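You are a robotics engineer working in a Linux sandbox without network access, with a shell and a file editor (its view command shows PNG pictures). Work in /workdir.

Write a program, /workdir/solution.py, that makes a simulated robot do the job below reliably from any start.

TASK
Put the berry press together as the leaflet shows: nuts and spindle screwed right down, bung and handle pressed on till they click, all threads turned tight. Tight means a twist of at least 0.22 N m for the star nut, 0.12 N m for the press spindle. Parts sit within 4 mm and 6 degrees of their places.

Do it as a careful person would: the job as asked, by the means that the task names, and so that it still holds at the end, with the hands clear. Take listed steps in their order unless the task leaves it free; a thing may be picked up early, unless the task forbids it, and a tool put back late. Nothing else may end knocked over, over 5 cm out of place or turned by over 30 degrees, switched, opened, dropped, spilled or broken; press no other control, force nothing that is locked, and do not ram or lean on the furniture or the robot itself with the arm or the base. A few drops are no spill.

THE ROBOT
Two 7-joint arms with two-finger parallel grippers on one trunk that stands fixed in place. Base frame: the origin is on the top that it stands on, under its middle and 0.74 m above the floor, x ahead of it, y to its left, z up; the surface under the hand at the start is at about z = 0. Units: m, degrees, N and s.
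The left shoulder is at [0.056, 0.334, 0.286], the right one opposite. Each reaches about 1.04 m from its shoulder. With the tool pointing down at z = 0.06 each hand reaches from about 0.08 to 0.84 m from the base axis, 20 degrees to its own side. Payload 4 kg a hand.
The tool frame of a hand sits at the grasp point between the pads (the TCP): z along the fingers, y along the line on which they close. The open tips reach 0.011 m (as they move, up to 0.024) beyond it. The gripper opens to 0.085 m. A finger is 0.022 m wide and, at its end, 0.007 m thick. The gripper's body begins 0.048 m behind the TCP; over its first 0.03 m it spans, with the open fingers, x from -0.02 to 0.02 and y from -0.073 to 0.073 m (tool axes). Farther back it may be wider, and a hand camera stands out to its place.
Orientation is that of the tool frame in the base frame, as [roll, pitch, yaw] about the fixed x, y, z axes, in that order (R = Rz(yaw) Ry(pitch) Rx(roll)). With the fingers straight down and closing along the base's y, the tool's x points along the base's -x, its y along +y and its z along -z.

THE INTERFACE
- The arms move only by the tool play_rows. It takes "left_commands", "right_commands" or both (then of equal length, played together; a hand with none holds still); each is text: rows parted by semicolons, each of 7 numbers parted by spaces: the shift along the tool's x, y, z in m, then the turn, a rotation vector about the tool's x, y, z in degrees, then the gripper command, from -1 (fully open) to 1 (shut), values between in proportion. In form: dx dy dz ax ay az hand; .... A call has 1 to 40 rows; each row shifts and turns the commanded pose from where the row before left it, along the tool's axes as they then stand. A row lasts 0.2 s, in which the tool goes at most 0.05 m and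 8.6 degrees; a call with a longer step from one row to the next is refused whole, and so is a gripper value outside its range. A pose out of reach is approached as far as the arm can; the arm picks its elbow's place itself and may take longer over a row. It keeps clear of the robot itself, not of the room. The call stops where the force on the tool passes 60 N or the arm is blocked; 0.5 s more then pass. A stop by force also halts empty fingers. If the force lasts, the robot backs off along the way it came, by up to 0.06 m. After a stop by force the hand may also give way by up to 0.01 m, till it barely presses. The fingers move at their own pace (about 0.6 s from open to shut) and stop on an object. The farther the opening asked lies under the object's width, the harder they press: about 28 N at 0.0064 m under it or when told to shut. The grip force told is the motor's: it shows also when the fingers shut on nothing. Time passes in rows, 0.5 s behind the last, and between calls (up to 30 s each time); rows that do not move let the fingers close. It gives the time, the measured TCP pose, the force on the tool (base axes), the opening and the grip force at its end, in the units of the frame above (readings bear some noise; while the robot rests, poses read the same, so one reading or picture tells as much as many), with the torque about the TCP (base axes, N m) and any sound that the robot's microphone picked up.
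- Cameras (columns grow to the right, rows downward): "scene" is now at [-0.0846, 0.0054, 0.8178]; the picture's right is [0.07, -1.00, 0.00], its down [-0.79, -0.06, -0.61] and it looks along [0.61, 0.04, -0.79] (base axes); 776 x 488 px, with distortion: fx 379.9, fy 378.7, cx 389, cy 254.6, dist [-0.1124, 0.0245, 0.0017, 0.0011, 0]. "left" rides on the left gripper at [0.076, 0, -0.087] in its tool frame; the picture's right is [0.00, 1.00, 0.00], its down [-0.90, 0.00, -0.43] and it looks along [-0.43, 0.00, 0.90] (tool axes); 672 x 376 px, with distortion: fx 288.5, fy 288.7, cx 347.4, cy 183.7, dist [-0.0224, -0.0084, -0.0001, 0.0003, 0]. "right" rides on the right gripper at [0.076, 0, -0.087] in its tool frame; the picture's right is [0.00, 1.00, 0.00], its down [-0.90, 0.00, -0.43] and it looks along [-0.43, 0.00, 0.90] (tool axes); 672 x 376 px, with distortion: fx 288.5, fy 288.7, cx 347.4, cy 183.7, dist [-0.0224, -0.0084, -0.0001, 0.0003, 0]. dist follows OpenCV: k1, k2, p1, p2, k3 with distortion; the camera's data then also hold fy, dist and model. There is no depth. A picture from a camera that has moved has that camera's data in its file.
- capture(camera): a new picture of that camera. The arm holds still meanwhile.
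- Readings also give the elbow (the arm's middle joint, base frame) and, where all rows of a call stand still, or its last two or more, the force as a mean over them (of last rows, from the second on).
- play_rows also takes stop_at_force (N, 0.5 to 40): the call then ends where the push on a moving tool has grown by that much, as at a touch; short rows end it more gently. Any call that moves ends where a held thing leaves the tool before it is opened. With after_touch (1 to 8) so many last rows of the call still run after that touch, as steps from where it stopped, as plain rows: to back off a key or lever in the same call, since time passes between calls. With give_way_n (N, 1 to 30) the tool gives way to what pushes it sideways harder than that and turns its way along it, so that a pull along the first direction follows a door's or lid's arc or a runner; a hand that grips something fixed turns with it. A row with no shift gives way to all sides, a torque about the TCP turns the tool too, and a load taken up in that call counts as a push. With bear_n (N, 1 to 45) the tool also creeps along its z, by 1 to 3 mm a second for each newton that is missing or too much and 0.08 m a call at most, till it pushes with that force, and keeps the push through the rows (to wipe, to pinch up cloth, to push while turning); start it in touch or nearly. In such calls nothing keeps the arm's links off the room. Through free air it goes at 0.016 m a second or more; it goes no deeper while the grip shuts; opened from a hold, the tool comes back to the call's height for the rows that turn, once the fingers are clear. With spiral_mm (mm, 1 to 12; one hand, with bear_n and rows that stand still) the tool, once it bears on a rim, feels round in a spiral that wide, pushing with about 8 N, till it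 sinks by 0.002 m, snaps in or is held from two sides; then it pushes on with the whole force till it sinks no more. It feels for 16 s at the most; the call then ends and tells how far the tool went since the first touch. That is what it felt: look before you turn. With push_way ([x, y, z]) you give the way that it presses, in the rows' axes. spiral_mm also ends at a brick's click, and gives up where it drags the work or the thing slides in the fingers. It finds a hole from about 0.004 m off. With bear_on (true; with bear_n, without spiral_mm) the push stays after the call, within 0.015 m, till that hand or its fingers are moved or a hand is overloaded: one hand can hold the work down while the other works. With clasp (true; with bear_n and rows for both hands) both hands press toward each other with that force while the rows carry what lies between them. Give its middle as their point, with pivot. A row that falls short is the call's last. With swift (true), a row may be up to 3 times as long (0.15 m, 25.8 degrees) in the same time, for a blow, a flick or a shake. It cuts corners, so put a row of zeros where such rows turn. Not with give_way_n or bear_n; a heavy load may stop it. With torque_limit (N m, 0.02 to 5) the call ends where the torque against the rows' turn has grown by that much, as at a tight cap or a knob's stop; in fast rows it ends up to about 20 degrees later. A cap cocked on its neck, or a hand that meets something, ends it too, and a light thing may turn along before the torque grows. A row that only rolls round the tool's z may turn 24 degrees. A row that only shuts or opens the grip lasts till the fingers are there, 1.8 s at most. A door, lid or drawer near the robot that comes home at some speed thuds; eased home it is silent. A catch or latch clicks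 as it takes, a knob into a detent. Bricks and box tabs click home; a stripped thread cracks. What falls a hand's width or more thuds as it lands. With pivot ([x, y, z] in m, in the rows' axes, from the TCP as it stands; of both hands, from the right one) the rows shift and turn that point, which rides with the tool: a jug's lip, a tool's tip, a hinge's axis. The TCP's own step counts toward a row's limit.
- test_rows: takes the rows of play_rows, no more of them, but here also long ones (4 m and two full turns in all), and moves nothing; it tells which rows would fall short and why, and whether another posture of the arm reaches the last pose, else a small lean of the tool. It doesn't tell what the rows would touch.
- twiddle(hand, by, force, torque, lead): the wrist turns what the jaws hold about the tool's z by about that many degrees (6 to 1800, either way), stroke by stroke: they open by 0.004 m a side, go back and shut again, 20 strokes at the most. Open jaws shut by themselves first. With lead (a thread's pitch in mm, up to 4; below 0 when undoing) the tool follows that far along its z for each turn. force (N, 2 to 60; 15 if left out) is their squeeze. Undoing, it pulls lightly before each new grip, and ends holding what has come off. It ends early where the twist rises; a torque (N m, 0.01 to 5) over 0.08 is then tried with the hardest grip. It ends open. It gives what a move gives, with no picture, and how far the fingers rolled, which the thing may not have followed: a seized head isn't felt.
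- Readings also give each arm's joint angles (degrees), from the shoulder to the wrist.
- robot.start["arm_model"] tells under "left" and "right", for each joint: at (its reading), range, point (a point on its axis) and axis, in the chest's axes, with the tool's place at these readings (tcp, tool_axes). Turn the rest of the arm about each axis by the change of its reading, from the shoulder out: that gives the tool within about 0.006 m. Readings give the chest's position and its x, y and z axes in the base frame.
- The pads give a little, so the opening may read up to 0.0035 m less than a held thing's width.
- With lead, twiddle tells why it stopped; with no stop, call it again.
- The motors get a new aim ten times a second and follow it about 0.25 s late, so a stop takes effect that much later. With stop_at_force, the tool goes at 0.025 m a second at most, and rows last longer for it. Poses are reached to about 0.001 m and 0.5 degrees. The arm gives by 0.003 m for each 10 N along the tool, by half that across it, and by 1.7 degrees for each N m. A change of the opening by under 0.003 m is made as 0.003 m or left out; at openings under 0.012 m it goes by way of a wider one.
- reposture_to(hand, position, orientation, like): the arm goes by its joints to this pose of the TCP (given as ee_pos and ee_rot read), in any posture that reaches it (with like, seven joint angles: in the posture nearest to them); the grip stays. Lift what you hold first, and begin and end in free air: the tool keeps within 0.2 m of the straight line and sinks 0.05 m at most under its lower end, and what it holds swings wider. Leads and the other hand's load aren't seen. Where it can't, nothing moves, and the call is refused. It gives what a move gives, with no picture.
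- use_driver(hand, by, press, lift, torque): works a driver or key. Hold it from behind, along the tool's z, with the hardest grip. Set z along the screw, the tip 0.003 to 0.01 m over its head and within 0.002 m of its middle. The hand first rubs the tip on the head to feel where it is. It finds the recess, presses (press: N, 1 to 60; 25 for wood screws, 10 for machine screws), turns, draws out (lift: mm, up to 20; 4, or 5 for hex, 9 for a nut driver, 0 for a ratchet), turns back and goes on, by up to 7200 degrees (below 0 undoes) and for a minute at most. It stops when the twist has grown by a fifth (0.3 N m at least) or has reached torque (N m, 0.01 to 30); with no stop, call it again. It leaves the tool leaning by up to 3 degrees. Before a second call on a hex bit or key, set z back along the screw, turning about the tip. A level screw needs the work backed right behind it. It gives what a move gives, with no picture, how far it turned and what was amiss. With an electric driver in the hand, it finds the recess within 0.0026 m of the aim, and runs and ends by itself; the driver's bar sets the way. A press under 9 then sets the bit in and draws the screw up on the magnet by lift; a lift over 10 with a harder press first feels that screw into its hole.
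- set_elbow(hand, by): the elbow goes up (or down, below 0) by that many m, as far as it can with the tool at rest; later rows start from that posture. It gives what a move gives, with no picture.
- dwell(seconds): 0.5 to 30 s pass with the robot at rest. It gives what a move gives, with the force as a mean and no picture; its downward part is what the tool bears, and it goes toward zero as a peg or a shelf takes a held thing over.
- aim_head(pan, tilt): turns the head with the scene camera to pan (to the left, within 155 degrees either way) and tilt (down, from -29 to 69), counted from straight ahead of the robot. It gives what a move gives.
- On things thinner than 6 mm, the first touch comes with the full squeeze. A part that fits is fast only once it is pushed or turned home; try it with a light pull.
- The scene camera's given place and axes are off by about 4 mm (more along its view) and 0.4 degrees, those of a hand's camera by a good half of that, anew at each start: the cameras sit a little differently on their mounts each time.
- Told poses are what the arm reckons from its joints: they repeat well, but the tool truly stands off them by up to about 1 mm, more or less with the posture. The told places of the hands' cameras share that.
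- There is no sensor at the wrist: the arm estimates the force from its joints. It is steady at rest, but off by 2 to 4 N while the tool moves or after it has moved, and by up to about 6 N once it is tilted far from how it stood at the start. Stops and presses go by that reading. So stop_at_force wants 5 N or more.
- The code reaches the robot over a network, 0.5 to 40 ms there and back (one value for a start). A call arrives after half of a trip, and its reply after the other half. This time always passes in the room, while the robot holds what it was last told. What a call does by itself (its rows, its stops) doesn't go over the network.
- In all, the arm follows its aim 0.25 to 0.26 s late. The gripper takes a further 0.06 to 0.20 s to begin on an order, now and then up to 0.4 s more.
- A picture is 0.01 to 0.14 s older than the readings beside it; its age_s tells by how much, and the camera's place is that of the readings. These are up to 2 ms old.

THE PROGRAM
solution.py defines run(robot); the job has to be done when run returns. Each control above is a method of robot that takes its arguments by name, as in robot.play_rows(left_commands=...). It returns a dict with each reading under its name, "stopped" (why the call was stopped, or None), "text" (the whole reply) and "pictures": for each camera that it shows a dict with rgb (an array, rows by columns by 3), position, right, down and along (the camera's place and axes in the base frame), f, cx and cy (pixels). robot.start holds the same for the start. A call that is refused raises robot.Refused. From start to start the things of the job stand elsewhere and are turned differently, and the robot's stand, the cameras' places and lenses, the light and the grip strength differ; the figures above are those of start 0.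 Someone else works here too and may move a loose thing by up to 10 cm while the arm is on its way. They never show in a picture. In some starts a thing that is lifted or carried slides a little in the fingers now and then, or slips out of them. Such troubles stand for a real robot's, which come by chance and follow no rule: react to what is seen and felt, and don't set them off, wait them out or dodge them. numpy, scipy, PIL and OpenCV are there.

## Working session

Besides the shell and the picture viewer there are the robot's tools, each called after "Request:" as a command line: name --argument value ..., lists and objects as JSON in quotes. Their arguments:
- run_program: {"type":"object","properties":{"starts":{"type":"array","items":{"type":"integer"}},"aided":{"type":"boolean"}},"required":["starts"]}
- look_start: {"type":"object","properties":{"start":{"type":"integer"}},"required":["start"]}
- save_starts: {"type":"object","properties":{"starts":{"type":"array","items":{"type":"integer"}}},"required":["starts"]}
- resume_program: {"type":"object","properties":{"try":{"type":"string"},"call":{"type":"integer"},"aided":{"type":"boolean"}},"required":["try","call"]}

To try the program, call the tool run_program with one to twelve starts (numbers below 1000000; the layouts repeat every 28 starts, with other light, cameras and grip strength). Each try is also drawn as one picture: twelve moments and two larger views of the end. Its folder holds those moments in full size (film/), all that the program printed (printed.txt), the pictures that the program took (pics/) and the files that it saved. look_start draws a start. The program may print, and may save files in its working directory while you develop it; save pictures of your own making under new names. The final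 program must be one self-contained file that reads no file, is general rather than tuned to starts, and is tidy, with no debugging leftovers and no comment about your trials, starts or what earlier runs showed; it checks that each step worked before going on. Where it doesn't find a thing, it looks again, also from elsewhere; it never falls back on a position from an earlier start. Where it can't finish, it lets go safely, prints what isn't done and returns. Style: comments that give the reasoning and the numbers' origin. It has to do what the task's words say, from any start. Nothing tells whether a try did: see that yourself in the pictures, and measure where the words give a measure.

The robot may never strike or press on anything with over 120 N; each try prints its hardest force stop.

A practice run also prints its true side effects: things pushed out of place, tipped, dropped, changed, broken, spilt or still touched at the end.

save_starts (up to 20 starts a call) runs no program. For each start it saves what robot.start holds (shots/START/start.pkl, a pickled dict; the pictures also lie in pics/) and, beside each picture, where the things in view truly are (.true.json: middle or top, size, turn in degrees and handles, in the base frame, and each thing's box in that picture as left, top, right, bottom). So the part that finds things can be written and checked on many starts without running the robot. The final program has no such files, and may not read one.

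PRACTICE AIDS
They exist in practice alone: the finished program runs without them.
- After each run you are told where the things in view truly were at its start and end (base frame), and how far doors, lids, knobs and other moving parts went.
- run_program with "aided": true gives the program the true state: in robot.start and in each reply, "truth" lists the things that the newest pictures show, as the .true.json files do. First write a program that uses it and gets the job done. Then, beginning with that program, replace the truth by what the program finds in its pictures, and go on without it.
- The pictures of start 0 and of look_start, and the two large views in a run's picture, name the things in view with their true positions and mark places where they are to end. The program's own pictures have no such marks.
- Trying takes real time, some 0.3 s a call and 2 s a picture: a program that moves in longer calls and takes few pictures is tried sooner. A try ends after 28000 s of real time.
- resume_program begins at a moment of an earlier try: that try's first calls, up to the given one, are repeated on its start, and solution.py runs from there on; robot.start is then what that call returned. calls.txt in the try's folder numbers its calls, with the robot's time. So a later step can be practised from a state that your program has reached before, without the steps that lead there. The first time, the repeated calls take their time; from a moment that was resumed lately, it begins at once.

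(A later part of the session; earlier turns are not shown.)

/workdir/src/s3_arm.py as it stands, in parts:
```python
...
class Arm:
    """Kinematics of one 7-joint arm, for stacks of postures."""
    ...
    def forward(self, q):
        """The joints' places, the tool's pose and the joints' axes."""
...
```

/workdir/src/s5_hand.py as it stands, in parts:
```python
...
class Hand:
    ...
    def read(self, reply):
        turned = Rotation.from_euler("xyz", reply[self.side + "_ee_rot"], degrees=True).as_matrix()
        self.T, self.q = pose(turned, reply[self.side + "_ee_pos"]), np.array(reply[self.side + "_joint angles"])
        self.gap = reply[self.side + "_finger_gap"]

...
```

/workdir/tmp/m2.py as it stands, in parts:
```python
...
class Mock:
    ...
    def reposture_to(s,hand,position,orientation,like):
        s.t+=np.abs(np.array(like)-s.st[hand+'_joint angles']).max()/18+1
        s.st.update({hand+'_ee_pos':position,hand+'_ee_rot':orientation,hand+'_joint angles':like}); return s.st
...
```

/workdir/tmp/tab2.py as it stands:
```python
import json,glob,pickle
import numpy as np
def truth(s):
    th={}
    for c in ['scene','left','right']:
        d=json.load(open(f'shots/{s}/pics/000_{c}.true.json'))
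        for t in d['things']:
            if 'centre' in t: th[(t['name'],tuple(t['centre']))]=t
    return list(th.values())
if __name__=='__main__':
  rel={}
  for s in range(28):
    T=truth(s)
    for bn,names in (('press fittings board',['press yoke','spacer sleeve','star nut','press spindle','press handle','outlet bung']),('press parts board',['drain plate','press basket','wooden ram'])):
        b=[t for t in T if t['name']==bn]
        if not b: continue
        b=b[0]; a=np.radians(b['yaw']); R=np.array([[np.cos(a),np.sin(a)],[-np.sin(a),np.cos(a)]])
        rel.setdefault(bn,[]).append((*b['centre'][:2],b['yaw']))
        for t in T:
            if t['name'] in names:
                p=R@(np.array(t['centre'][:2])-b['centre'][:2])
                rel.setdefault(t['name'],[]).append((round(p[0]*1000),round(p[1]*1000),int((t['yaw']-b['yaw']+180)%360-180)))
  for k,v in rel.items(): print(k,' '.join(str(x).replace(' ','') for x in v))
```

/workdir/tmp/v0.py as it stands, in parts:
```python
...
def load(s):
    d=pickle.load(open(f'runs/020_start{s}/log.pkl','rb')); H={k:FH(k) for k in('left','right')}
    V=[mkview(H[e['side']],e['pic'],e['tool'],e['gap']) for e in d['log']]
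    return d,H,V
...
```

```bash
cd /workdir && cut -c1-260 runs/021_start0/log.txt | head -120; cat tmp/o1.txt
```

```text
[     0 #  0 c   0]   survey
[     5 #  5 c   1]   mount left d [ 0.4 -1.3  1.5] r [0. 0. 0.]
[    11 # 10 c   1]   mount right d [ 1.7 -1.7 -1.1] r [0. 0. 0.]
[    11 # 11 c   5]   search leaflet r0.60 n6 -> 1.27 mid [206.8 -46.6 131.6] tilt 0
[    11 # 11 c  10]   search base r0.60 n6 -> 0.76 mid [464.1  26.1  87.7] tilt 0 err [ 2.1 -6.9 -1.3]
[    28 # 14 c  11]   search base r0.05 n3 -> 0.84 mid [462.4  30.6  87.5] tilt 0 err [ 0.4 -2.4 -1.5]
[    28 # 14 c  13]   search board r0.60 n6 -> 1.02 mid [527.1 341.8  -6.5] tilt 0 err [-10.9 607.8 -11.5]
[    28 # 14 c  15]   search board r0.60 n6 -> 0.78 mid [ 538.7 -268.9   -6.4] tilt 0 err [  0.7  -2.9 -11.4]
[    47 # 18 c  15]   search board r0.07 n3 -> 0.85 mid [ 539.9 -269.1   -6.5] tilt 0 err [  1.9  -3.1 -11.5]
[   132 # 58 c  22]   search base r0.12 n6 -> 1.02 mid [463.4  33.2  87.4] tilt 0 err [ 1.4  0.2 -1.6]
[   132 # 58 c  22]   mount right d [ 1.8 -1.6 -1.1] r [ 0.  -0.1  0.1]
[   132 # 58 c  22]   mount left d [ 0.3 -1.3  1.5] r [-0.   0.1 -0. ]
[   132 # 58 c  22]   mount right d [ 1.8 -1.7 -1. ] r [ 0.  -0.1  0.1]
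[   132 # 58 c  22]   mount left d [ 0.3 -1.3  1.5] r [ 0.   0.1 -0. ]
[   132 # 58 c  23]   mount right d [ 1.8 -1.7 -1. ] r [ 0.  -0.1  0. ]
[   132 # 58 c  23]   mount left d [ 0.3 -1.3  1.5] r [0.  0.1 0. ]
[   132 # 58 c  30]   search basket r0.30 n3 -> 0.31 mid [394.6 111.9  67.9] tilt 90 err [-287.4  447.9   15.9]
[   132 # 58 c  35]   search basket r0.30 n3 -> 1.00 mid [ 682.5 -336.4   50.3] tilt 0 err [ 0.5 -0.4 -1.7]
[   132 # 58 c  37]   search drain plate r0.30 n3 -> 0.38 mid [451.5  45.   39.4] tilt 153 err [-191.5  222.    15.4]
[   132 # 58 c  38]   search drain plate r0.30 n3 -> 1.04 mid [ 643.5 -176.8   22.8] tilt 0 err [ 0.5  0.2 -1.2]
[   132 # 58 c  45]   search ram r0.30 n3 -> 0.21 mid [557.1 142.5  25.8] tilt 110 err [127.1 393.5 -29.2]
[   132 # 58 c  51]   search ram r0.30 n3 -> 1.09 mid [ 430.  -250.7   53.8] tilt 0 err [-0.   0.3 -1.2]
[   132 # 58 c  54]   search yoke r0.30 n3 -> 1.06 mid [529.  318.3  18.3] tilt 0 err [ 0.  -0.7 -1.7]
[   132 # 58 c  56]   search yoke r0.30 n3 -> 0.20 mid [402.5  -5.7  36. ] tilt 90 err [-126.5 -324.7   16. ]
[   132 # 58 c  65]   search sleeve r0.30 n3 -> 1.07 mid [429.6 299.8  73.8] tilt 0 err [-0.4 -0.2 -1.2]
[   132 # 58 c  74]   search sleeve r0.30 n3 -> 0.38 mid [501.9   2.6  25.5] tilt 90 err [  65.9 -228.4  -49.5]
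[   132 # 58 c  83]   search sleeve r0.30 n3 -> 0.93 mid [435.9 229.7  73.7] tilt 0 err [-0.1 -1.3 -1.3]
[   132 # 58 c  91]   search sleeve r0.30 n3 -> 0.38 mid [501.9   2.6  25.5] tilt 90 err [  65.9 -228.4  -49.5]
[   132 # 58 c  93]   search star nut r0.30 n3 -> 1.15 mid [636.  247.1  18.5] tilt 0 err [ 1.  -1.9 -1.5]
[   132 # 58 c  95]   search star nut r0.30 n3 -> 0.24 mid [469.3   9.8  32. ] tilt 0 err [-165.7 -239.2   12. ]
[   132 # 58 c  97]   search star nut r0.30 n3 -> 1.11 mid [661.7 320.7  18.5] tilt 0 err [ 0.7 -1.3 -1.5]
[   132 # 58 c  98]   search star nut r0.30 n3 -> 0.24 mid [469.3   9.8  32. ] tilt 0 err [-165.7 -239.2   12. ]
[   132 # 58 c 102]   search handle r0.30 n3 -> 1.12 mid [554.8 482.5  19.5] tilt 0 err [ 0.8 -0.5 -1.5]
[   132 # 58 c 104]   search handle r0.30 n3 -> 0.09 mid [472.5  -6.3  37.8] tilt 45 err [ -81.5 -489.3   16.8]
[   132 # 58 c 105]   search holder r0.30 n3 -> 1.18 mid [422.8 379.6  22.5] tilt 0
[   132 # 58 c 106]   search holder r0.30 n3 -> 0.19 mid [ 661.9 -357.4   23. ] tilt 0
[   132 # 58 c 107]   search holder r0.30 n3 -> 1.21 mid [623.1 397.4  14.2] tilt 0
[   132 # 58 c 107]   search holder r0.30 n3 -> 0.15 mid [ 676.2 -327.1   14.5] tilt 0
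[   132 # 58 c 109]   search spindle r0.30 n3 -> 0.98 mid [432.9 422.4  19.9] tilt 82 err [-1.1  1.4 -1.1]
[   132 # 58 c 111]   search spindle r0.30 n3 -> 0.33 mid [ 324.2 -185.1   20.2] tilt 82 err [-109.8 -606.1   -0.8]
[   132 # 58 c 112]   search bung r0.30 n3 -> 1.06 mid [584.2 364.4  16.7] tilt 94 err [ 1.2 -0.6 -1.3]
[   132 # 58 c 113]   search bung r0.30 n3 -> 0.56 mid [ 366.  -514.5    8.1] tilt 94 err [-217.  -879.5   -9.9]
[   132 # 58 c 113] ATTEMPT bung
[   132 # 58 c 116]   pick bung ('left', 12, array([18.,  0.,  0.]), array([-1.,  0., -0.]), 'lean', 4)
[   173 # 63 c 117]   search bung r0.01 n1 -> 1.56 mid [583.5 364.1  17.1] tilt 94 err [ 0.5 -0.9 -0.9]
[   173 # 63 c 117]   confirm bung 1.54 d [-0.7 -0.3  0.1] r [ 0.1 -0.1 -0.9] mid [583.4 364.1  16.8] tilt 94 err [ 0.4 -0.9 -1.2]
[   178 # 66 c 117] TROUBLE in close_on : the fingers have closed to 0 mm, not 12
[   180 # 68 c 117] ATTEMPT bung
[   180 # 68 c 117]   locate
[   196 # 77 c 118]   search bung r0.16 n3 -> 1.36 mid [572.  302.4  17. ] tilt 94 err [ 0.  -1.6 -1. ]
[   196 # 77 c 130]   pick bung ('left', 36, array([16.1,  0. , 18. ]), array([-1.,  0.,  0.]), 'lean', 4)
[   218 # 81 c 130]   search bung r0.01 n1 -> 1.51 mid [572.2 302.7  17.1] tilt 94 err [ 0.2 -1.3 -0.9]
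[   218 # 81 c 130]   confirm bung 1.50 d [0.1 0.4 0. ] r [ 0.  -0.  -0.1] mid [572.2 302.8  17. ] tilt 94 err [ 0.2 -1.2 -1. ]
[   223 # 84 c 130]   closed left 36.4 of 36
[   227 # 87 c 130]   held bung 0.89 vs grip d [-0.1  0.4 -0.6] r [ 0.1 -0.1 -0.5] mid [571.9 303.1  77. ] tilt 94 err [ 0.9 -0.9 -1. ]
[   227 # 87 c 130]   put_down
[   231 # 90 c 131]   held bung 1.23 vs grip d [ 0.1  0.8 -0.9] r [ 0.2 -0.5 -2.9] mid [ 510.5 -144.6   87.5] tilt 94 err [-0.5 -1.6 -0.5]
[   235 # 92 c 131]     play_rows {'stop_at_force': 7} ["stopped in row 8 (left hand): the force on the tool changed by as much as was asked; the commanded pose now lies on the row's line, as far along as the tool got"] p [ 511.1 -142.3   34. ] F [-1.   0.8  1
[   238 # 94 c 143]   pick bung ('left', 12, array([-18.,   0.,  -0.]), array([1., 0., 0.]), 'lean', 4)
[   257 # 98 c 143]   search bung r0.01 n1 -> 1.68 mid [ 507.4 -140.9   17.1] tilt 94 err [-0.6 -1.9 -0.9]
[   257 # 98 c 143]   confirm bung 1.66 d [-2.9  3.   0. ] r [-0.2  0.2 -3.5] mid [ 507.4 -140.9   17.2] tilt 94 err [-0.6 -1.9 -0.8]
[   262 #101 c 143]   closed left 11.6 of 12
[   266 #104 c 144]   held bung 0.89 vs grip d [-1.3  0.  -0.6] r [-0.   0.5 -0. ] mid [ 508.3 -140.1   76.8] tilt 95 err [ 0.3 -0.1 -2.2]
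[   266 #104 c 144]   pass_over
[   266 #105 c 144] REFUSED reposture_to {'hand': 'left', 'position': [0.6947402359156484, 0.08079179767124861, 0.3287038657045779], 'orientation': [120.93306097403881, 51.44027882644885, 56.09100424667769], 'like': [-7.01955291753199, 35.87894268561754, -10.3
[   266 #105 c 144] TROUBLE in pass_over : the left arm refuses: it found no way there; nothing moved
[   266 #105 c 144] ATTEMPT bung
[   268 #107 c 144]   held bung 0.90 vs grip d [-1.5  0.1 -0.3] r [-0.   0.8 -0. ] mid [ 508.3 -139.9   76.5] tilt 95 err [ 0.3  0.1 -2.5]
[   268 #107 c 145]   pass_over
[   268 #108 c 145] REFUSED reposture_to {'hand': 'left', 'position': [0.6947402359156484, 0.08079179767124861, 0.3287038657045779], 'orientation': [120.93306097403881, 51.44027882644885, 56.09100424667769], 'like': [-7.01955291753199, 35.87894268561754, -10.3
[   268 #108 c 145] TROUBLE in pass_over : the left arm refuses: it found no way there; nothing moved
[   268 #108 c 145] ATTEMPT bung
[   270 #110 c 145]   held bung 0.89 vs grip d [-1.7  0.1 -0.1] r [-0.  1. -0.] mid [ 508.5 -139.7   76.3] tilt 95 err [ 0.5  0.3 -2.7]
[   270 #110 c 146]   pass_over
[   270 #111 c 146] REFUSED reposture_to {'hand': 'left', 'position': [0.6947402359156484, 0.08079179767124861, 0.3287038657045779], 'orientation': [120.93306097403881, 51.44027882644885, 56.09100424667769], 'like': [-7.01955291753199, 35.87894268561754, -10.3
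[   270 #111 c 146] TROUBLE in pass_over : the left arm refuses: it found no way there; nothing moved
[   270 #111 c 146] ATTEMPT bung
[   272 #113 c 146]   held bung 0.90 vs grip d [-1.8  0.1  0.1] r [-0.   0.9 -0. ] mid [ 508.6 -139.6   76.2] tilt 95 err [ 0.6  0.4 -2.8]
[   272 #113 c 147]   pass_over
[   272 #114 c 147] REFUSED reposture_to {'hand': 'left', 'position': [0.6947402359156484, 0.08079179767124861, 0.3287038657045779], 'orientation': [120.93306097403881, 51.44027882644885, 56.09100424667769], 'like': [-7.01955291753199, 35.87894268561754, -10.3
[   272 #114 c 147] TROUBLE in pass_over : the left arm refuses: it found no way there; nothing moved
[   272 #114 c 147] ATTEMPT bung
[   274 #116 c 147]   held bung 0.91 vs grip d [-1.9  0.2  0.1] r [-0.   0.8 -0. ] mid [ 508.6 -139.5   76.1] tilt 95 err [ 0.6  0.5 -2.9]
[   274 #116 c 148]   pass_over
[   274 #117 c 148] REFUSED reposture_to {'hand': 'left', 'position': [0.6947402359156484, 0.08079179767124861, 0.3287038657045779], 'orientation': [120.93306097403881, 51.44027882644885, 56.09100424667769], 'like': [-7.01955291753199, 35.87894268561754, -10.3
[   274 #117 c 148] TROUBLE in pass_over : the left arm refuses: it found no way there; nothing moved
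[   274 #117 c 148] ATTEMPT bung
[   276 #119 c 148]   held bung 0.82 vs grip d [-2.   0.2  0.2] r [ 0.   0.7 -0.1] mid [ 508.6 -139.5   76. ] tilt 95 err [ 0.6  0.5 -3. ]
[   276 #119 c 149]   pass_over
[   276 #120 c 149] REFUSED reposture_to {'hand': 'left', 'position': [0.6947402359156484, 0.08079179767124861, 0.3287038657045779], 'orientation': [120.93306097403881, 51.44027882644885, 56.09100424667769], 'like': [-7.01955291753199, 35.87894268561754, -10.3
[   276 #120 c 149] TROUBLE in pass_over : the left arm refuses: it found no way there; nothing moved
[   276 #120 c 149] ATTEMPT bung
[   278 #122 c 149]   held bung 0.87 vs grip d [-2.1  0.2  0.3] r [ 0.   0.8 -0.1] mid [ 508.6 -139.4   75.9] tilt 95 err [ 0.6  0.6 -3.1]
[   278 #122 c 150]   pass_over
[   278 #123 c 150] REFUSED reposture_to {'hand': 'left', 'position': [0.6947402359156484, 0.08079179767124861, 0.3287038657045779], 'orientation': [120.93306097403881, 51.44027882644885, 56.09100424667769], 'like': [-7.01955291753199, 35.87894268561754, -10.3
[   278 #123 c 150] TROUBLE in pass_over : the left arm refuses: it found no way there; nothing moved
[   278 #123 c 150] ATTEMPT bung
[   280 #125 c 150]   held bung 0.86 vs grip d [-2.1  0.2  0.4] r [ 0.   0.7 -0.1] mid [ 508.7 -139.4   75.9] tilt 95 err [-0.3  0.6 -3.1]
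[   280 #125 c 151]   pass_over
[   280 #126 c 151] REFUSED reposture_to {'hand': 'left', 'position': [0.6947402359156484, 0.08079179767124861, 0.3287038657045779], 'orientation': [120.93306097403881, 51.44027882644885, 56.09100424667769], 'like': [-7.01955291753199, 35.87894268561754, -10.3
[   280 #126 c 151] TROUBLE in pass_over : the left arm refuses: it found no way there; nothing moved
[   280 #126 c 151] ATTEMPT bung
[   282 #128 c 151]   held bung 0.90 vs grip d [-2.1  0.2  0.4] r [ 0.   0.6 -0.1] mid [ 508.7 -139.4   75.9] tilt 95 err [-0.3  0.6 -3.1]
[   282 #128 c 152]   pass_over
[   282 #129 c 152] REFUSED reposture_to {'hand': 'left', 'position': [0.6947402359156484, 0.08079179767124861, 0.3287038657045779], 'orientation': [120.93306097403881, 51.44027882644885, 56.09100424667769], 'like': [-7.01955291753199, 35.87894268561754, -10.3
[   282 #129 c 152] TROUBLE in pass_over : the left arm refuses: it found no way there; nothing moved
[   282 #129 c 152]   finish
[   282 #129 c 152]   put_down
[   285 #132 c 152]   held bung 0.88 vs grip d [-2.1  0.2  0.4] r [ 0.   0.5 -0.1] mid [ 510.7 -144.    87.4] tilt 94 err [-0.3  0.  -2.6]
[   295 #137 c 152] END
6 sim 972 cpu 66 bun:l12@18,r16@32,c40 dra:r22@0,c28 bas:l10@0,c35 ram:l24@0,c32 sle:l19@0,c59 sle:l19@15,c89 yok:l30@0,c29 sta:l32@0,c44 sta:l32@0,c45 spi:l29@21,r29@39,c24 han:l16@31,r24@75,c83(23s)
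  NOWAY ['fetch', 'pass_over', 'park'] [ 87.21  55.82  -9.28  91.1   70.96  92.54 -39.54] [-40.15   9.81 -42.28  81.35   6.58  91.36 -39.54] [0.42 0.36 0.4 ] [-0.  0. -1.] [30.] [30.]
The handle: the left arm finds no free way.
  NOWAY ['insert', 'insert', 'park'] [ 87.21  55.82  -9.28  91.1   70.96  92.54 -39.54] [-40.15   9.81 -42.28  81.35   6.58  91.36 -39.54] [0.42 0.36 0.4 ] [-0.  0. -1.] [30.] [30.]
The handle: the left arm finds no free way.
  NOWAY ['insert', 'insert', 'park'] [ 87.21  55.82  -9.28  91.1   70.96  92.54 -39.54] [-40.15   9.81 -42.28  81.35   6.58  91.36 -39.54] [0.42 0.36 0.4 ] [-0.  0. -1.] [30.] [30.]
The handle: the left arm finds no free way.
  NOWAY ['insert', 'insert', 'park'] [ 87.21  55.82  -9.28  91.1   70.96  92.54 -39.54] [-40.15   9.81 -42.28  81.35   6.58  91.36 -39.54] [0.42 0.36 0.4 ] [-0.  0. -1.] [30.] [30.]
The handle: the left arm finds no free way.
  NOWAY ['insert', 'insert', 'park'] [ 87.21  55.82  -9.28  91.1   70.96  92.54 -39.54] [-40.15   9.81 -42.28  81.35   6.58  91.36 -39.54] [0.42 0.36 0.4 ] [-0.  0. -1.] [30.] [30.]
The handle: the left arm finds no free way.
  NOWAY ['insert', 'insert', 'park'] [ 87.21  55.82  -9.28  91.1   70.96  92.54 -39.54] [-40.15   9.81 -42.28  81.35   6.58  91.36 -39.54] [0.42 0.36 0.4 ] [-0.  0. -1.] [30.] [30.]
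The handle: the left arm finds no free way.
  NOWAY ['insert', 'insert', 'park'] [ 87.21  55.82  -9.28  91.1   70.96  92.54 -39.54] [-40.15   9.81 -42.28  81.35   6.58  91.36 -39.54] [0.42 0.36 0.4 ] [-0.  0. -1.] [30.] [30.]
The handle: the left arm finds no free way.
  NOWAY ['insert', 'insert', 'park'] [ 87.21  55.82  -9.28  91.1   70.96  92.54 -39.54] [-40.15   9.81 -42.28  81.35   6.58  91.36 -39.54] [0.42 0.36 0.4 ] [-0.  0. -1.] [30.] [30.]
The handle: the left arm finds no free way.
  NOWAY ['insert', 'insert', 'park'] [ 87.21  55.82  -9.28  91.1   70.96  92.54 -39.54] [-40.15   9.81 -42.28  81.35   6.58  91.36 -39.54] [0.42 0.36 0.4 ] [-0.  0. -1.] [30.] [30.]
The handle: the left arm finds no free way.
  NOWAY ['insert', 'insert', 'park'] [ 87.21  55.82  -9.28  91.1   70.96  92.54 -39.54] [-40.15   9.81 -42.28  81.35   6.58  91.36 -39.54] [0.42 0.36 0.4 ] [-0.  0. -1.] [30.] [30.]
The handle: the left arm finds no free way.
  NOWAY ['put_down', 'put_down', 'park'] [ 87.21  55.82  -9.28  91.1   70.96  92.54 -39.54] [-40.15   9.81 -42.28  81.35   6.58  91.36 -39.54] [0.42 0.36 0.4 ] [-0.  0. -1.] [30.] [30.]
  NOWAY ['<module>', 'finish', 'park'] [ 87.21  55.82  -9.28  91.1   70.96  92.54 -39.54] [-40.15   9.81 -42.28  81.35   6.58  91.36 -39.54] [0.42 0.36 0.4 ] [-0.  0. -1.] [30.] [30.]
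26 sim 1018 cpu 51 bun:l12@37,r16@54,c54 dra:r22@0,c33 bas:l10@0,c20 ram:l24@0,c34 sle:l19@0,c62(14s) sle:l19@0,c64(13s) yok:l30@0,c20 sta:l32@15,PUT,l32@0,c38 sta:l36@15,PUT,l36@0,c32 spi:l12@7,r29@21,c32 han:l16@31,r24@29,c75,c75,c75,c75,c75,c75,c75,c75,c75,FAILED
   LIMIT right [  36.62   62.92  -47.37    6.43   45.22  112.63 -132.74]
24 sim 1057 cpu 39 bun:l16@44,PUT,l12@11,r16@79,c42 dra:r22@0,c47 bas:l10@0,c25 ram:l24@0,c38 sle:l19@15,c91 sle:l19@0,c62 yok:l30@0,c28 sta:l36@22,PUT,l36@0,c60 sta:l36@15,PUT,l32@0,c58 spi:l12@7,r29@56,c95 han:l24@15,PUT,l24@0,c60
The handle: no hand can get at it.
19 sim 928 cpu 30 bun:l12@18,r16@7,c43 dra:r22@0,c40 bas:l10@0,c23 ram:l24@0,c35 sle:l19@15,c91 sle:l19@0,c65 yok:l30@0,c46 sta:l36@0,c48 sta:l36@15,PUT,l36@0,c61 spi:l12@0,r29@21,c81 han:FAILED
The bung: no hand can get at it.
  NOWAY ['attempt', 'fetch', 'pass_over'] [-41.81  10.2  -44.52  81.25   7.16  91.41  99.49] [  5.39  39.84  -7.68  98.2  -78.18  80.78 -22.2 ] [0.46 0.05 0.33] [-0.23  0.96 -0.17] [28.77] [30.]
The spindle: the right arm finds no free way.
  NOWAY ['attempt', 'fetch', 'pass_over'] [-43.35  10.56 -46.66  81.2    7.68  91.47  98.94] [  5.39  39.84  -7.68  98.2  -78.18  80.78 -22.2 ] [0.46 0.05 0.33] [-0.23  0.96 -0.17] [28.77] [30.]
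The spindle: the right arm finds no free way.
  NOWAY ['attempt', 'fetch', 'pass_over'] [-44.7   10.9  -48.58  81.16   8.18  91.54  98.42] [  5.39  39.84  -7.68  98.2  -78.18  80.78 -22.2 ] [0.46 0.05 0.33] [-0.23  0.96 -0.17] [28.77] [30.]
The spindle: the right arm finds no free way.
  NOWAY ['attempt', 'fetch', 'pass_over'] [-45.89  11.22 -50.31  81.13   8.64  91.6   97.94] [  5.39  39.84  -7.68  98.2  -78.18  80.78 -22.2 ] [0.46 0.05 0.33] [-0.23  0.96 -0.17] [28.77] [30.]
The spindle: the right arm finds no free way.
  NOWAY ['attempt', 'fetch', 'pass_over'] [-46.95  11.54 -51.87  81.1    9.08  91.67  97.47] [  5.39  39.84  -7.68  98.2  -78.18  80.78 -22.2 ] [0.46 0.05 0.33] [-0.23  0.96 -0.17] [28.77] [30.]
The spindle: the right arm finds no free way.
  NOWAY ['attempt', 'fetch', 'pass_over'] [-47.89  11.84 -53.3   81.08   9.49  91.73  97.04] [  5.39  39.84  -7.68  98.2  -78.18  80.78 -22.2 ] [0.46 0.05 0.33] [-0.23  0.96 -0.17] [28.77] [30.]
The spindle: the right arm finds no free way.
  NOWAY ['attempt', 'fetch', 'pass_over'] [-48.73  12.12 -54.61  81.06   9.89  91.8   96.62] [  5.39  39.84  -7.68  98.2  -78.18  80.78 -22.2 ] [0.46 0.05 0.33] [-0.23  0.96 -0.17] [28.77] [30.]
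The spindle: the right arm finds no free way.
  NOWAY ['attempt', 'fetch', 'pass_over'] [-49.5   12.4  -55.81  81.04  10.26  91.86  96.22] [  5.39  39.84  -7.68  98.2  -78.18  80.78 -22.2 ] [0.46 0.05 0.33] [-0.23  0.96 -0.17] [28.77] [30.]
The spindle: the right arm finds no free way.
  NOWAY ['attempt', 'fetch', 'pass_over'] [-50.18  12.66 -56.91  81.02  10.61  91.93  95.84] [  5.39  39.84  -7.68  98.2  -78.18  80.78 -22.2 ] [0.46 0.05 0.33] [-0.23  0.96 -0.17] [28.77] [30.]
The spindle: the right arm finds no free way.
  NOWAY ['attempt', 'fetch', 'pass_over'] [-50.81  12.92 -57.94  81.01  10.95  91.99  95.48] [  5.39  39.84  -7.68  98.2  -78.18  80.78 -22.2 ] [0.46 0.05 0.33] [-0.23  0.96 -0.17] [28.77] [30.]
The spindle: the right arm finds no free way.
  NOWAY ['attempt', 'insert', 'insert'] [ 53.18  59.42 -15.66  50.4   14.17  71.68  54.17] [ 24.61  35.55  -7.8   70.65   4.71  74.1  111.75] [0.54 0.07 0.23] [ 0.  0. -1.] [29.26] [29.26]
The handle: the left arm finds no free way.
  NOWAY ['attempt', 'insert', 'insert'] [ 53.18  59.42 -15.66  50.4   14.17  71.68  54.17] [ 24.61  35.55  -7.8   70.65   4.71  74.1  111.75] [0.54 0.07 0.23] [ 0.  0. -1.] [29.26] [29.26]
The handle: the left arm finds no free way.
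  NOWAY ['attempt', 'insert', 'insert'] [ 53.18  59.42 -15.66  50.4   14.17  71.68  54.17] [ 24.61  35.55  -7.8   70.65   4.71  74.1  111.75] [0.54 0.07 0.23] [ 0.  0. -1.] [29.26] [29.26]
The handle: the left arm finds no free way.
  NOWAY ['attempt', 'insert', 'insert'] [ 53.18  59.42 -15.66  50.4   14.17  71.68  54.17] [ 24.61  35.55  -7.8   70.65   4.71  74.1  111.75] [0.54 0.07 0.23] [ 0.  0. -1.] [29.26] [29.26]
The handle: the left arm finds no free way.
  NOWAY ['attempt', 'insert', 'insert'] [ 53.18  59.42 -15.66  50.4   14.17  71.68  54.17] [ 24.61  35.55  -7.8   70.65   4.71  74.1  111.75] [0.54 0.07 0.23] [ 0.  0. -1.] [29.26] [29.26]
The handle: the left arm finds no free way.
  NOWAY ['attempt', 'insert', 'insert'] [ 53.18  59.42 -15.66  50.4   14.17  71.68  54.17] [ 24.61  35.55  -7.8   70.65   4.71  74.1  111.75] [0.54 0.07 0.23] [ 0.  0. -1.] [29.26] [29.26]
The handle: the left arm finds no free way.
  NOWAY ['attempt', 'insert', 'insert'] [ 53.18  59.42 -15.66  50.4   14.17  71.68  54.17] [ 24.61  35.55  -7.8   70.65   4.71  74.1  111.75] [0.54 0.07 0.23] [ 0.  0. -1.] [29.26] [29.26]
The handle: the left arm finds no free way.
  NOWAY ['attempt', 'insert', 'insert'] [ 53.18  59.42 -15.66  50.4   14.17  71.68  54.17] [ 24.61  35.55  -7.8   70.65   4.71  74.1  111.75] [0.54 0.07 0.23] [ 0.  0. -1.] [29.26] [29.26]
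The handle: the left arm finds no free way.
  NOWAY ['attempt', 'insert', 'insert'] [ 53.18  59.42 -15.66  50.4   14.17  71.68  54.17] [ 24.61  35.55  -7.8   70.65   4.71  74.1  111.75] [0.54 0.07 0.23] [ 0.  0. -1.] [29.26] [29.26]
The handle: the left arm finds no free way.
  NOWAY ['attempt', 'insert', 'insert'] [ 53.18  59.42 -15.66  50.4   14.17  71.68  54.17] [ 24.61  35.55  -7.8   70.65   4.71  74.1  111.75] [0.54 0.07 0.23] [ 0.  0. -1.] [29.26] [29.26]
The handle: the left arm finds no free way.
18 sim 788 cpu 52 bun:FAILED dra:r22@0,c29 bas:l10@0,c21 ram:l24@0,c35 sle:l19@0,c66 sle:l19@15,c83 yok:l30@0,c20 sta:l32@15,PUT,l36@0,c35 sta:l36@15,PUT,l36@0,c33 spi:l12@7,FAILED han:PUT,l16@30,PUT,l24@0,c27,c27,c27,c27,c27,c27,c27,c27,c27,c27,FAILED
15 sim 1013 cpu 47 bun:l12@34,r16@54,c63 dra:r22@0,c39 bas:l10@0,c20 ram:l24@0,c36 sle:l19@0,c65 sle:l19@0,c64(13s) yok:l30@0,c24 sta:l32@15,PUT,l36@0,c36 sta:l32@15,PUT,l32@0,c36 spi:l12@8,r29@21,c71 han:l16@20,PUT,l24@0,c57
7 sim 998 cpu 39 bun:l12@27,r16@29,c41 dra:r22@0,c33 bas:l10@0,c21 ram:l24@0,c34 sle:l19@0,c59 sle:l19@0,c63 yok:l30@0,c31 sta:l32@15,PUT,l36@0,c36 sta:l32@15,PUT,l36@0,c34 spi:l12@7,r29@21,c37 han:l24@28,PUT,l24@0,c58
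  NOWAY ['attempt', 'fetch', 'pass_over'] [-41.66  10.24 -44.36  81.16   7.14  91.47  50.99] [-22.92  29.41  -9.9  123.25 -65.42  66.8  -26.65] [ 0.42 -0.15  0.24] [ 0.07  0.89 -0.45] [28.77] [30.]
The spindle: the right arm finds no free way.
  NOWAY ['attempt', 'fetch', 'pass_over'] [-43.22  10.6  -46.52  81.11   7.67  91.54  50.43] [-22.92  29.41  -9.9  123.25 -65.42  66.8  -26.65] [ 0.42 -0.15  0.24] [ 0.07  0.89 -0.45] [28.77] [30.]
The spindle: the right arm finds no free way.
  NOWAY ['attempt', 'fetch', 'pass_over'] [-44.58  10.94 -48.46  81.08   8.17  91.61  49.91] [-22.92  29.41  -9.9  123.25 -65.42  66.8  -26.65] [ 0.42 -0.15  0.24] [ 0.07  0.89 -0.45] [28.77] [30.]
The spindle: the right arm finds no free way.
  NOWAY ['attempt', 'fetch', 'pass_over'] [-45.78  11.27 -50.21  81.04   8.64  91.67  49.42] [-22.92  29.41  -9.9  123.25 -65.42  66.8  -26.65] [ 0.42 -0.15  0.24] [ 0.07  0.89 -0.45] [28.77] [30.]
The spindle: the right arm finds no free way.
  NOWAY ['attempt', 'fetch', 'pass_over'] [-46.85  11.59 -51.79  81.02   9.08  91.74  48.95] [-22.92  29.41  -9.9  123.25 -65.42  66.8  -26.65] [ 0.42 -0.15  0.24] [ 0.07  0.89 -0.45] [28.77] [30.]
The spindle: the right arm finds no free way.
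  NOWAY ['attempt', 'fetch', 'pass_over'] [-47.8   11.89 -53.23  80.99   9.5   91.81  48.51] [-22.92  29.41  -9.9  123.25 -65.42  66.8  -26.65] [ 0.42 -0.15  0.24] [ 0.07  0.89 -0.45] [28.77] [30.]
The spindle: the right arm finds no free way.
  NOWAY ['attempt', 'fetch', 'pass_over'] [-48.65  12.18 -54.55  80.97   9.9   91.87  48.08] [-22.92  29.41  -9.9  123.25 -65.42  66.8  -26.65] [ 0.42 -0.15  0.24] [ 0.07  0.89 -0.45] [28.77] [30.]
The spindle: the right arm finds no free way.
  NOWAY ['attempt', 'fetch', 'pass_over'] [-49.42  12.46 -55.76  80.95  10.27  91.94  47.68] [-22.92  29.41  -9.9  123.25 -65.42  66.8  -26.65] [ 0.42 -0.15  0.24] [ 0.07  0.89 -0.45] [28.77] [30.]
The spindle: the right arm finds no free way.
  NOWAY ['attempt', 'fetch', 'pass_over'] [-50.11  12.73 -56.88  80.93  10.63  92.    47.3 ] [-22.92  29.41  -9.9  123.25 -65.42  66.8  -26.65] [ 0.42 -0.15  0.24] [ 0.07  0.89 -0.45] [28.77] [30.]
The spindle: the right arm finds no free way.
  NOWAY ['attempt', 'fetch', 'pass_over'] [-50.74  12.98 -57.91  80.92  10.98  92.06  46.94] [-22.92  29.41  -9.9  123.25 -65.42  66.8  -26.65] [ 0.42 -0.15  0.24] [ 0.07  0.89 -0.45] [28.77] [30.]
The spindle: the right arm finds no free way.
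8 sim 848 cpu 38 bun:l12@18,r16@29,c42 dra:r22@0,c33 bas:l10@0,c20 ram:l24@0,c36 sle:l19@0,c62 sle:l19@0,c64 yok:l30@0,c33 sta:l32@15,PUT,l32@0,c38 sta:l32@15,PUT,l32@0,c33 spi:l12@7,FAILED han:PUT,l16@10,PUT,l24@0,c19
```

View /workdir/runs/021_start0/film.png

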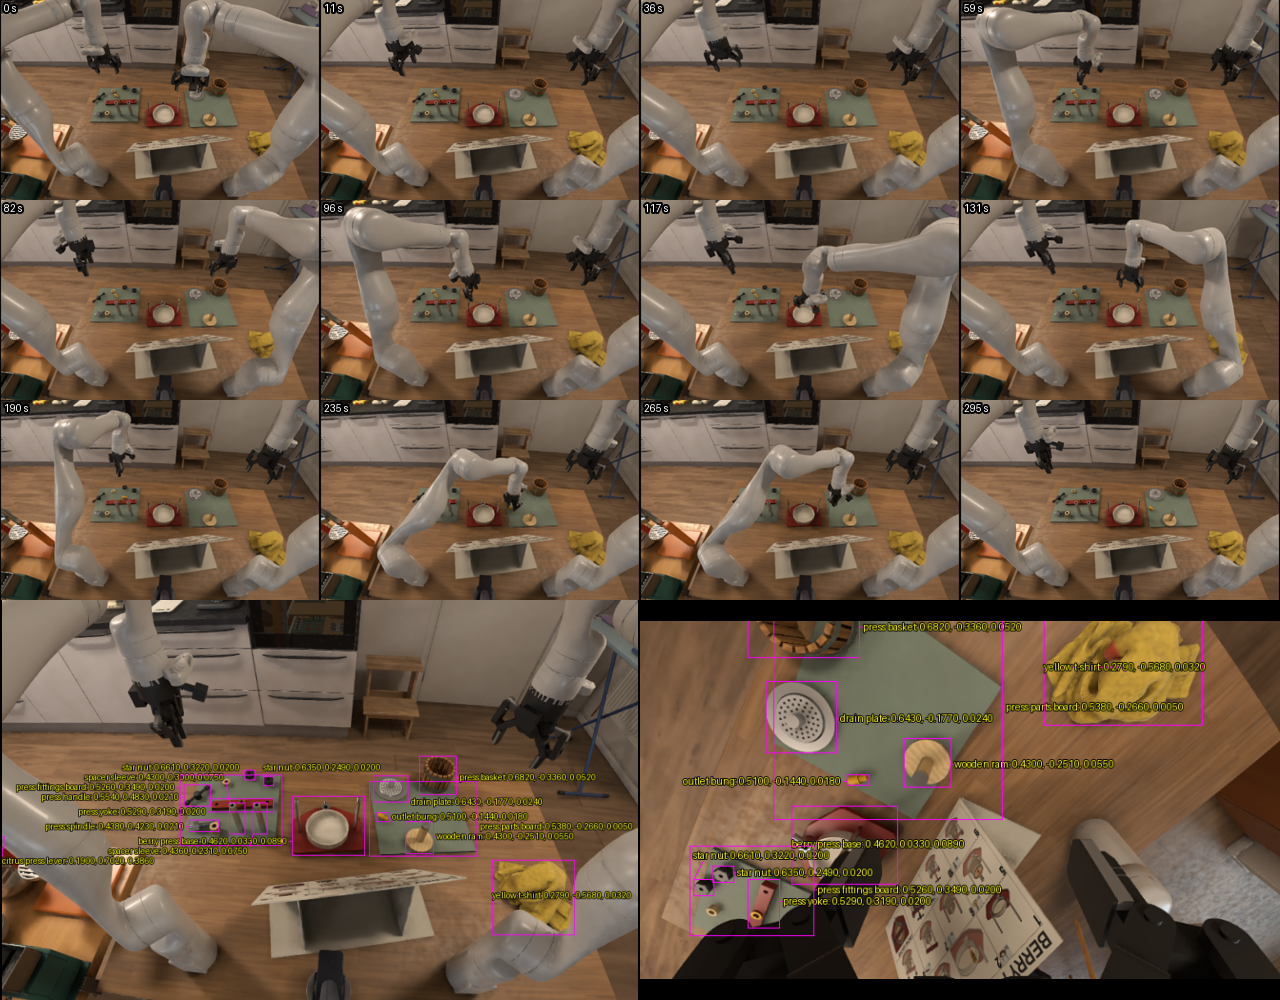

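```bash
cd /workdir && pkill -f tmp/m2.py; grep -m1 REFUSED runs/021_start0/log.txt; cat > tmp/r0.py <<'E'
exec(open('tmp/v0.py').read())
REC=pickle.load(open(sys.argv[1]+'/rec.pkl','rb'))
st=REC[0][2]
arms={k:Arm(st,k) for k in('left','right')}
print(arms['left'].range.T)
prev=st
for n,(name,k,r) in enumerate(REC[1:106],1):
    if name=='reposture_to':
        h=k['hand']; a=np.array(prev[h+'_joint angles']); b=np.array(k['like'])
        if isinstance(r,str): print(n,h,'REFUSED',a,b); Q=a+np.linspace(0,1,11)[:,None]*(b-a); print(arms[h].forward(Q)[1][:,:3,3]); continue
        print(n,h,f"{r['clock']-prev['clock']:.1f}s max {np.abs(b-a).max():.0f}",'like-got',(np.array(r[h+'_joint angles'])-b).round(0), b.round(0))
    if not isinstance(r,str): prev=r
print([r['text'][:400] for name,k,r in REC[1:30] if name=='reposture_to'][3])
E
python tmp/r0.py runs/021_start0
```

```text
[   266 #105 c 144] REFUSED reposture_to {'hand': 'left', 'position': [0.6947402359156484, 0.08079179767124861, 0.3287038657045779], 'orientation': [120.93306097403881, 51.44027882644885, 56.09100424667769], 'like': [-7.01955291753199, 35.87894268561754, -10.324216308073286, 94.39708314220152, -91.1697652624345, 49.6590208713555, -19.130507684838218]} it found no way there; nothing moved
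[[-175. -126. -175.    2. -175. -117. -175.]
 [ 175.  126.  175.  145.  175.  117.  175.]]Traceback (most recent call last):
  File "/workdir/tmp/r0.py", line 9, in <module>
    h=k['hand']; a=np.array(prev[h+'_joint angles']); b=np.array(k['like'])
                            ~~~~^^^^^^^^^^^^^^^^^^^
KeyError: 'left_joint angles'
```

```bash
cd /workdir && sed -i "s/    if not isinstance(r,str): prev=r/    if not isinstance(r,str) and name!='capture': prev=r/" tmp/r0.py && python tmp/r0.py runs/021_start0
```

```text
[[-175. -126. -175.    2. -175. -117. -175.]
 [ 175.  126.  175.  145.  175.  117.  175.]]
3 left 3.0s max 45 like-got [-1. -0. -1.  0. -0. -0.  0.] [-40.  10. -42.  81.   7.  91. 100.]
8 right 3.9s max 69 like-got [ 1.  0.  1. -0. -0.  0.  0.] [-40.  10. -42.  81.   7.  91. 100.]
12 left 15.8s max 120 like-got [-1.  0. -1. -0.  1.  0. -0.] [ 32.  29.  -9.  62.   5.  87. -20.]
15 left 8.4s max 71 like-got [ 3. -1.  4.  0. -1. -0.  1.] [-40.  10. -42.  81.   7.  91. -20.]
16 right 9.9s max 182 like-got [ 2. -0.  4.  0. -1.  0.  1.] [-28.  22. -10.  65.  -9.  95. -82.]
19 right 2.4s max 36 like-got [ 2. -1.  3.  0. -1. -0.  1.] [-40.  10. -42.  81.   7.  91. -80.]
20 left 2.1s max 29 like-got [ 0. -0.  1. -0. -0.  0.  0.] [ -8.  25. -10.  80.   5.  73. -22.]
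23 left 5.7s max 95 like-got [-0. -0. -0.  0.  0. -0.  0.] [ 12.  24. -11.  86.  17.  73.  73.]
26 left 10.6s max 193 like-got [ 4. -0.  4.  0. -1.  0.  1.] [ -36.   12.  -20.  105.   -8.   58. -120.]
29 left 2.4s max 34 like-got [ 2. -1.  3.  0. -1. -0.  1.] [ -40.   10.  -42.   81.    7.   91. -100.]
30 right 2.1s max 28 like-got [ 0. -0.  0.  0. -0. -0.  0.] [-20.  24. -11.  87.  -9.  70. -87.]
33 right 5.7s max 95 like-got [-0.  0. -1. -0.  0.  0. -0.] [ 2. 28. -9. 76.  4. 74.  9.]
36 right 5.7s max 96 like-got [-1. -0. -1.  0.  0. -0. -1.] [ 13.  15. -16. 100.  18.  62. 104.]
39 right 3.1s max 52 like-got [-0. -0.  0.  0. -0. -0.  0.] [-40.  10. -42.  81.   7.  91. 100.]
40 left 3.2s max 54 like-got [ 1.  0.  1. -0. -0.  0.  0.] [  16.   25.  -11.   96.   -9.   57. -101.]
43 left 4.4s max 68 like-got [-0.  0.  0. -0. -0.  0.  0.] [ 27.  43.  -7.  62.  -2.  86. -32.]
46 left 4.6s max 77 like-got [-1.  0. -1. -0.  1.  0. -1.] [45. 39. -7. 71. 14. 80. 45.]
49 left 4.5s max 85 like-got [ 0. -0.  0.  0. -0. -0.  0.] [-40.  10. -42.  81.   7.  91.  44.]
50 right 4.4s max 81 like-got [ 0. -0.  1. -0. -0.  0.  0.] [ 41.  21. -12. 101.  15.  48. 139.]
53 right 5.8s max 97 like-got [-0.  0. -1.  0.  0. -0.  0.] [50. 45. -7. 58. 14. 86. 43.]
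56 right 5.7s max 96 like-got [ 1. -0.  2.  0. -1.  0.  1.] [ 29.  43.  -7.  62.  -5.  83. -53.]
59 right 33.7s max 70 like-got [ 4. -1.  5.  0. -1.  0.  1.] [-40.  10. -42.  81.   7.  91. -52.]
61 left 5.4s max 94 like-got [ 0. -0.  0.  0. -0. -0.  0.] [ -9.  42.  -7.  85.   2.  56. -49.]
69 left 1.9s max 21 like-got [ 1. -0.  2.  0. -1.  0.  1.] [-20.  40.  -7.  68.  -7.  77. -64.]
72 left 6.5s max 112 like-got [-0.  0. -1.  0.  1.  0. -1.] [ 4. 43. -7. 62. 14. 83. 48.]
75 left 4.6s max 74 like-got [-1.  0. -1. -0.  1.  0. -1.] [ -2.  24. -11.  98.  17.  52. 122.]
79 left 6.9s max 120 like-got [ 0. -0.  0.  0. -0. -0.  0.] [-5. 40. -8. 89.  1. 51.  1.]
88 left 3.3s max 46 like-got [-0.  0. -0. -0.  0.  0. -0.] [42. 58. -6. 52.  1. 71. -5.]
96 left 5.1s max 86 like-got [ 0. -0.  1.  0. -1. -0.  0.] [43. 58. -6. 51.  1. 71. 83.]
105 left REFUSED [43.2 57.9 -6.6 52.1  1.3 70.1 86.4] [ -7.02  35.88 -10.32  94.4  -91.17  49.66 -19.13]
[[ 0.5  -0.15  0.1 ]
 [ 0.49 -0.14  0.11]
 [ 0.5  -0.13  0.12]
 [ 0.51 -0.13  0.15]
 [ 0.52 -0.12  0.17]
 [ 0.54 -0.1   0.2 ]
 [ 0.57 -0.08  0.23]
 [ 0.6  -0.06  0.26]
 [ 0.63 -0.02  0.28]
 [ 0.67  0.03  0.31]
 [ 0.69  0.08  0.33]]
clock: 36.4
left_ee_pos: [0.4199, 0.3639, 0.4005]
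left_ee_rot: [179.9, 0.0, 18.2]
left_force: [0.8, -0.3, 1.3]
left_ft_torque: [0.17, 0.09, -0.03]
left_finger_gap: 0.0852
left_gripper_force: 0.0
left_joint angles: [-37.4, 9.1, -38.3, 81.5, 5.5, 91.3, -18.6]
left_elbow: [0.106, 0.3728, 0.7022]
right_ee_pos: [0.4214, -0.3638, 0.4001]
right_ee_rot: [-179.8, -0.2, 101.6]
right_force: [-0.2, 0.3, 0.9]
```

```bash
cd /workdir && cat src/s[123]*.py > solution.py && cat >> solution.py <<'E'

def run(robot):
    np.set_printoptions(linewidth=200,suppress=True,precision=1)
    import pickle
    arm=Arm(pickle.load(open('/workdir/shots/0/start.pkl','rb')),'left')
    a=np.array([43.2,57.9,-6.6,52.1,1.3,70.1,86.4]); b=np.array([-7.02,35.88,-10.32,94.4,-91.17,49.66,-19.13])
    def go(q,like=True):
        T=arm.forward(q[None])[1][0]
        try:
            r=robot.reposture_to(hand='left',position=T[:3,3].tolist(),orientation=Rotation.from_matrix(T[:3,:3]).as_euler('xyz',degrees=True).tolist(),**({'like':q.tolist()} if like else {}))
            print('ok',q,np.array(r['left_joint angles'])-q,r['clock']); return True
        except robot.Refused as e: print('refused',q,e); return False
    for s in (1,.8,.6,.4,.2):
        if go(a+s*(b-a)): break
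    for t in np.arange(s+.2,1.01,.2): go(a+t*(b-a))
    go(b,False); go(a); go(b)
E
```

```text
(no output)
```

Request:
resume_program --try "021_start0" --call 104

```text
start 0: the program ran to its end; ended at 276 s after 8 calls; force stops 0; side effects: press bung is still touched; picture: runs/022_start0/film.png
truly, at the start (base frame, m): berry press base middle [0.462, 0.033, 0.089], turned 97.0 degrees; drain plate middle [0.643, -0.177, 0.024], turned -88.0 degrees; press basket middle [0.682, -0.336, 0.052], turned -51.0 degrees; wooden ram middle [0.43, -0.251, 0.055], turned -146.0 degrees; press yoke middle [0.529, 0.319, 0.02], turned 97.0 degrees; spacer sleeve middle [0.436, 0.231, 0.075], turned 95.0 degrees; spacer sleeve middle [0.43, 0.3, 0.075], turned 95.0 degrees; star nut middle [0.635, 0.249, 0.02], turned 95.0 degrees; star nut middle [0.661, 0.322, 0.02], turned -131.0 degrees; press spindle middle [0.434, 0.421, 0.021], turned -64.0 degrees; press handle middle [0.554, 0.483, 0.021], turned -34.0 degrees; outlet bung middle [0.583, 0.365, 0.018], turned 51.0 degrees; berry press leaflet middle [0.202, -0.041, 0.133], turned 101.0 degrees; press fittings board middle [0.526, 0.349, 0.02], turned 95.0 degrees; press parts board middle [0.538, -0.266, 0.005], turned 96.0 degrees
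truly, at the end (base frame, m): berry press base middle [0.462, 0.033, 0.089], turned 97.0 degrees; drain plate middle [0.643, -0.177, 0.024], turned -88.0 degrees; press basket middle [0.682, -0.336, 0.052], turned -51.0 degrees; wooden ram middle [0.43, -0.251, 0.055], turned -146.0 degrees; press yoke middle [0.529, 0.319, 0.02], turned 97.0 degrees; spacer sleeve middle [0.436, 0.231, 0.075], turned 95.0 degrees; spacer sleeve middle [0.43, 0.3, 0.075], turned 95.0 degrees; star nut middle [0.635, 0.249, 0.02], turned 95.0 degrees; star nut middle [0.661, 0.322, 0.02], turned -131.0 degrees; press spindle middle [0.438, 0.423, 0.021], turned 2.0 degrees; press handle middle [0.554, 0.483, 0.021], turned -34.0 degrees; outlet bung middle [0.697, 0.059, 0.337], turned -22.0 degrees; press parts board middle [0.538, -0.266, 0.005], turned 96.0 degrees; yellow t-shirt middle [0.279, -0.568, 0.032], its own corners (two of the hem, then the upper outer ends) [[0.275, -0.489, 0.001], [0.283, -0.561, 0.001], [0.181, -0.617, 0.001], [0.356, -0.513, 0.001]], the middle of its top edge [0.257, -0.652, 0.005], 21% lying open
truly, parts that move: citrus press lever turns from 80 (shut) to 0 (open) degrees: 80 at the start, 80 to 80 on the way, 80 at the end
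refused [ -7.   35.9 -10.3  94.4 -91.2  49.7 -19.1] it found no way there; nothing moved
refused [  3.   40.3  -9.6  85.9 -72.7  53.7   2. ] it found no way there; nothing moved
ok [ 13.1  44.7  -8.8  77.5 -54.2  57.8  23.1] [ 0.2  0.1  0.4 -0.3 -0.   0.6  0. ] 271.2
ok [  3.   40.3  -9.6  85.9 -72.7  53.7   2. ] [ 0.5 -0.1  0.9  0.1 -0.5  0.5  0.3] 273.0
ok [ -7.   35.9 -10.3  94.4 -91.2  49.7 -19.1] [ 1.1 -0.3  1.6  0.1 -0.3  0.6 -0.1] 274.8
ok [ -7.   35.9 -10.3  94.4 -91.2  49.7 -19.1] [-0.1 -0.1 -0.2 -0.1  0.4 -0.2 -0.2] 275.5
refused [43.2 57.9 -6.6 52.1  1.3 70.1 86.4] it found no way there; nothing moved
ok [ -7.   35.9 -10.3  94.4 -91.2  49.7 -19.1] [-0.1 -0.1 -0.2 -0.1  0.4 -0.2 -0.2] 276.2
```

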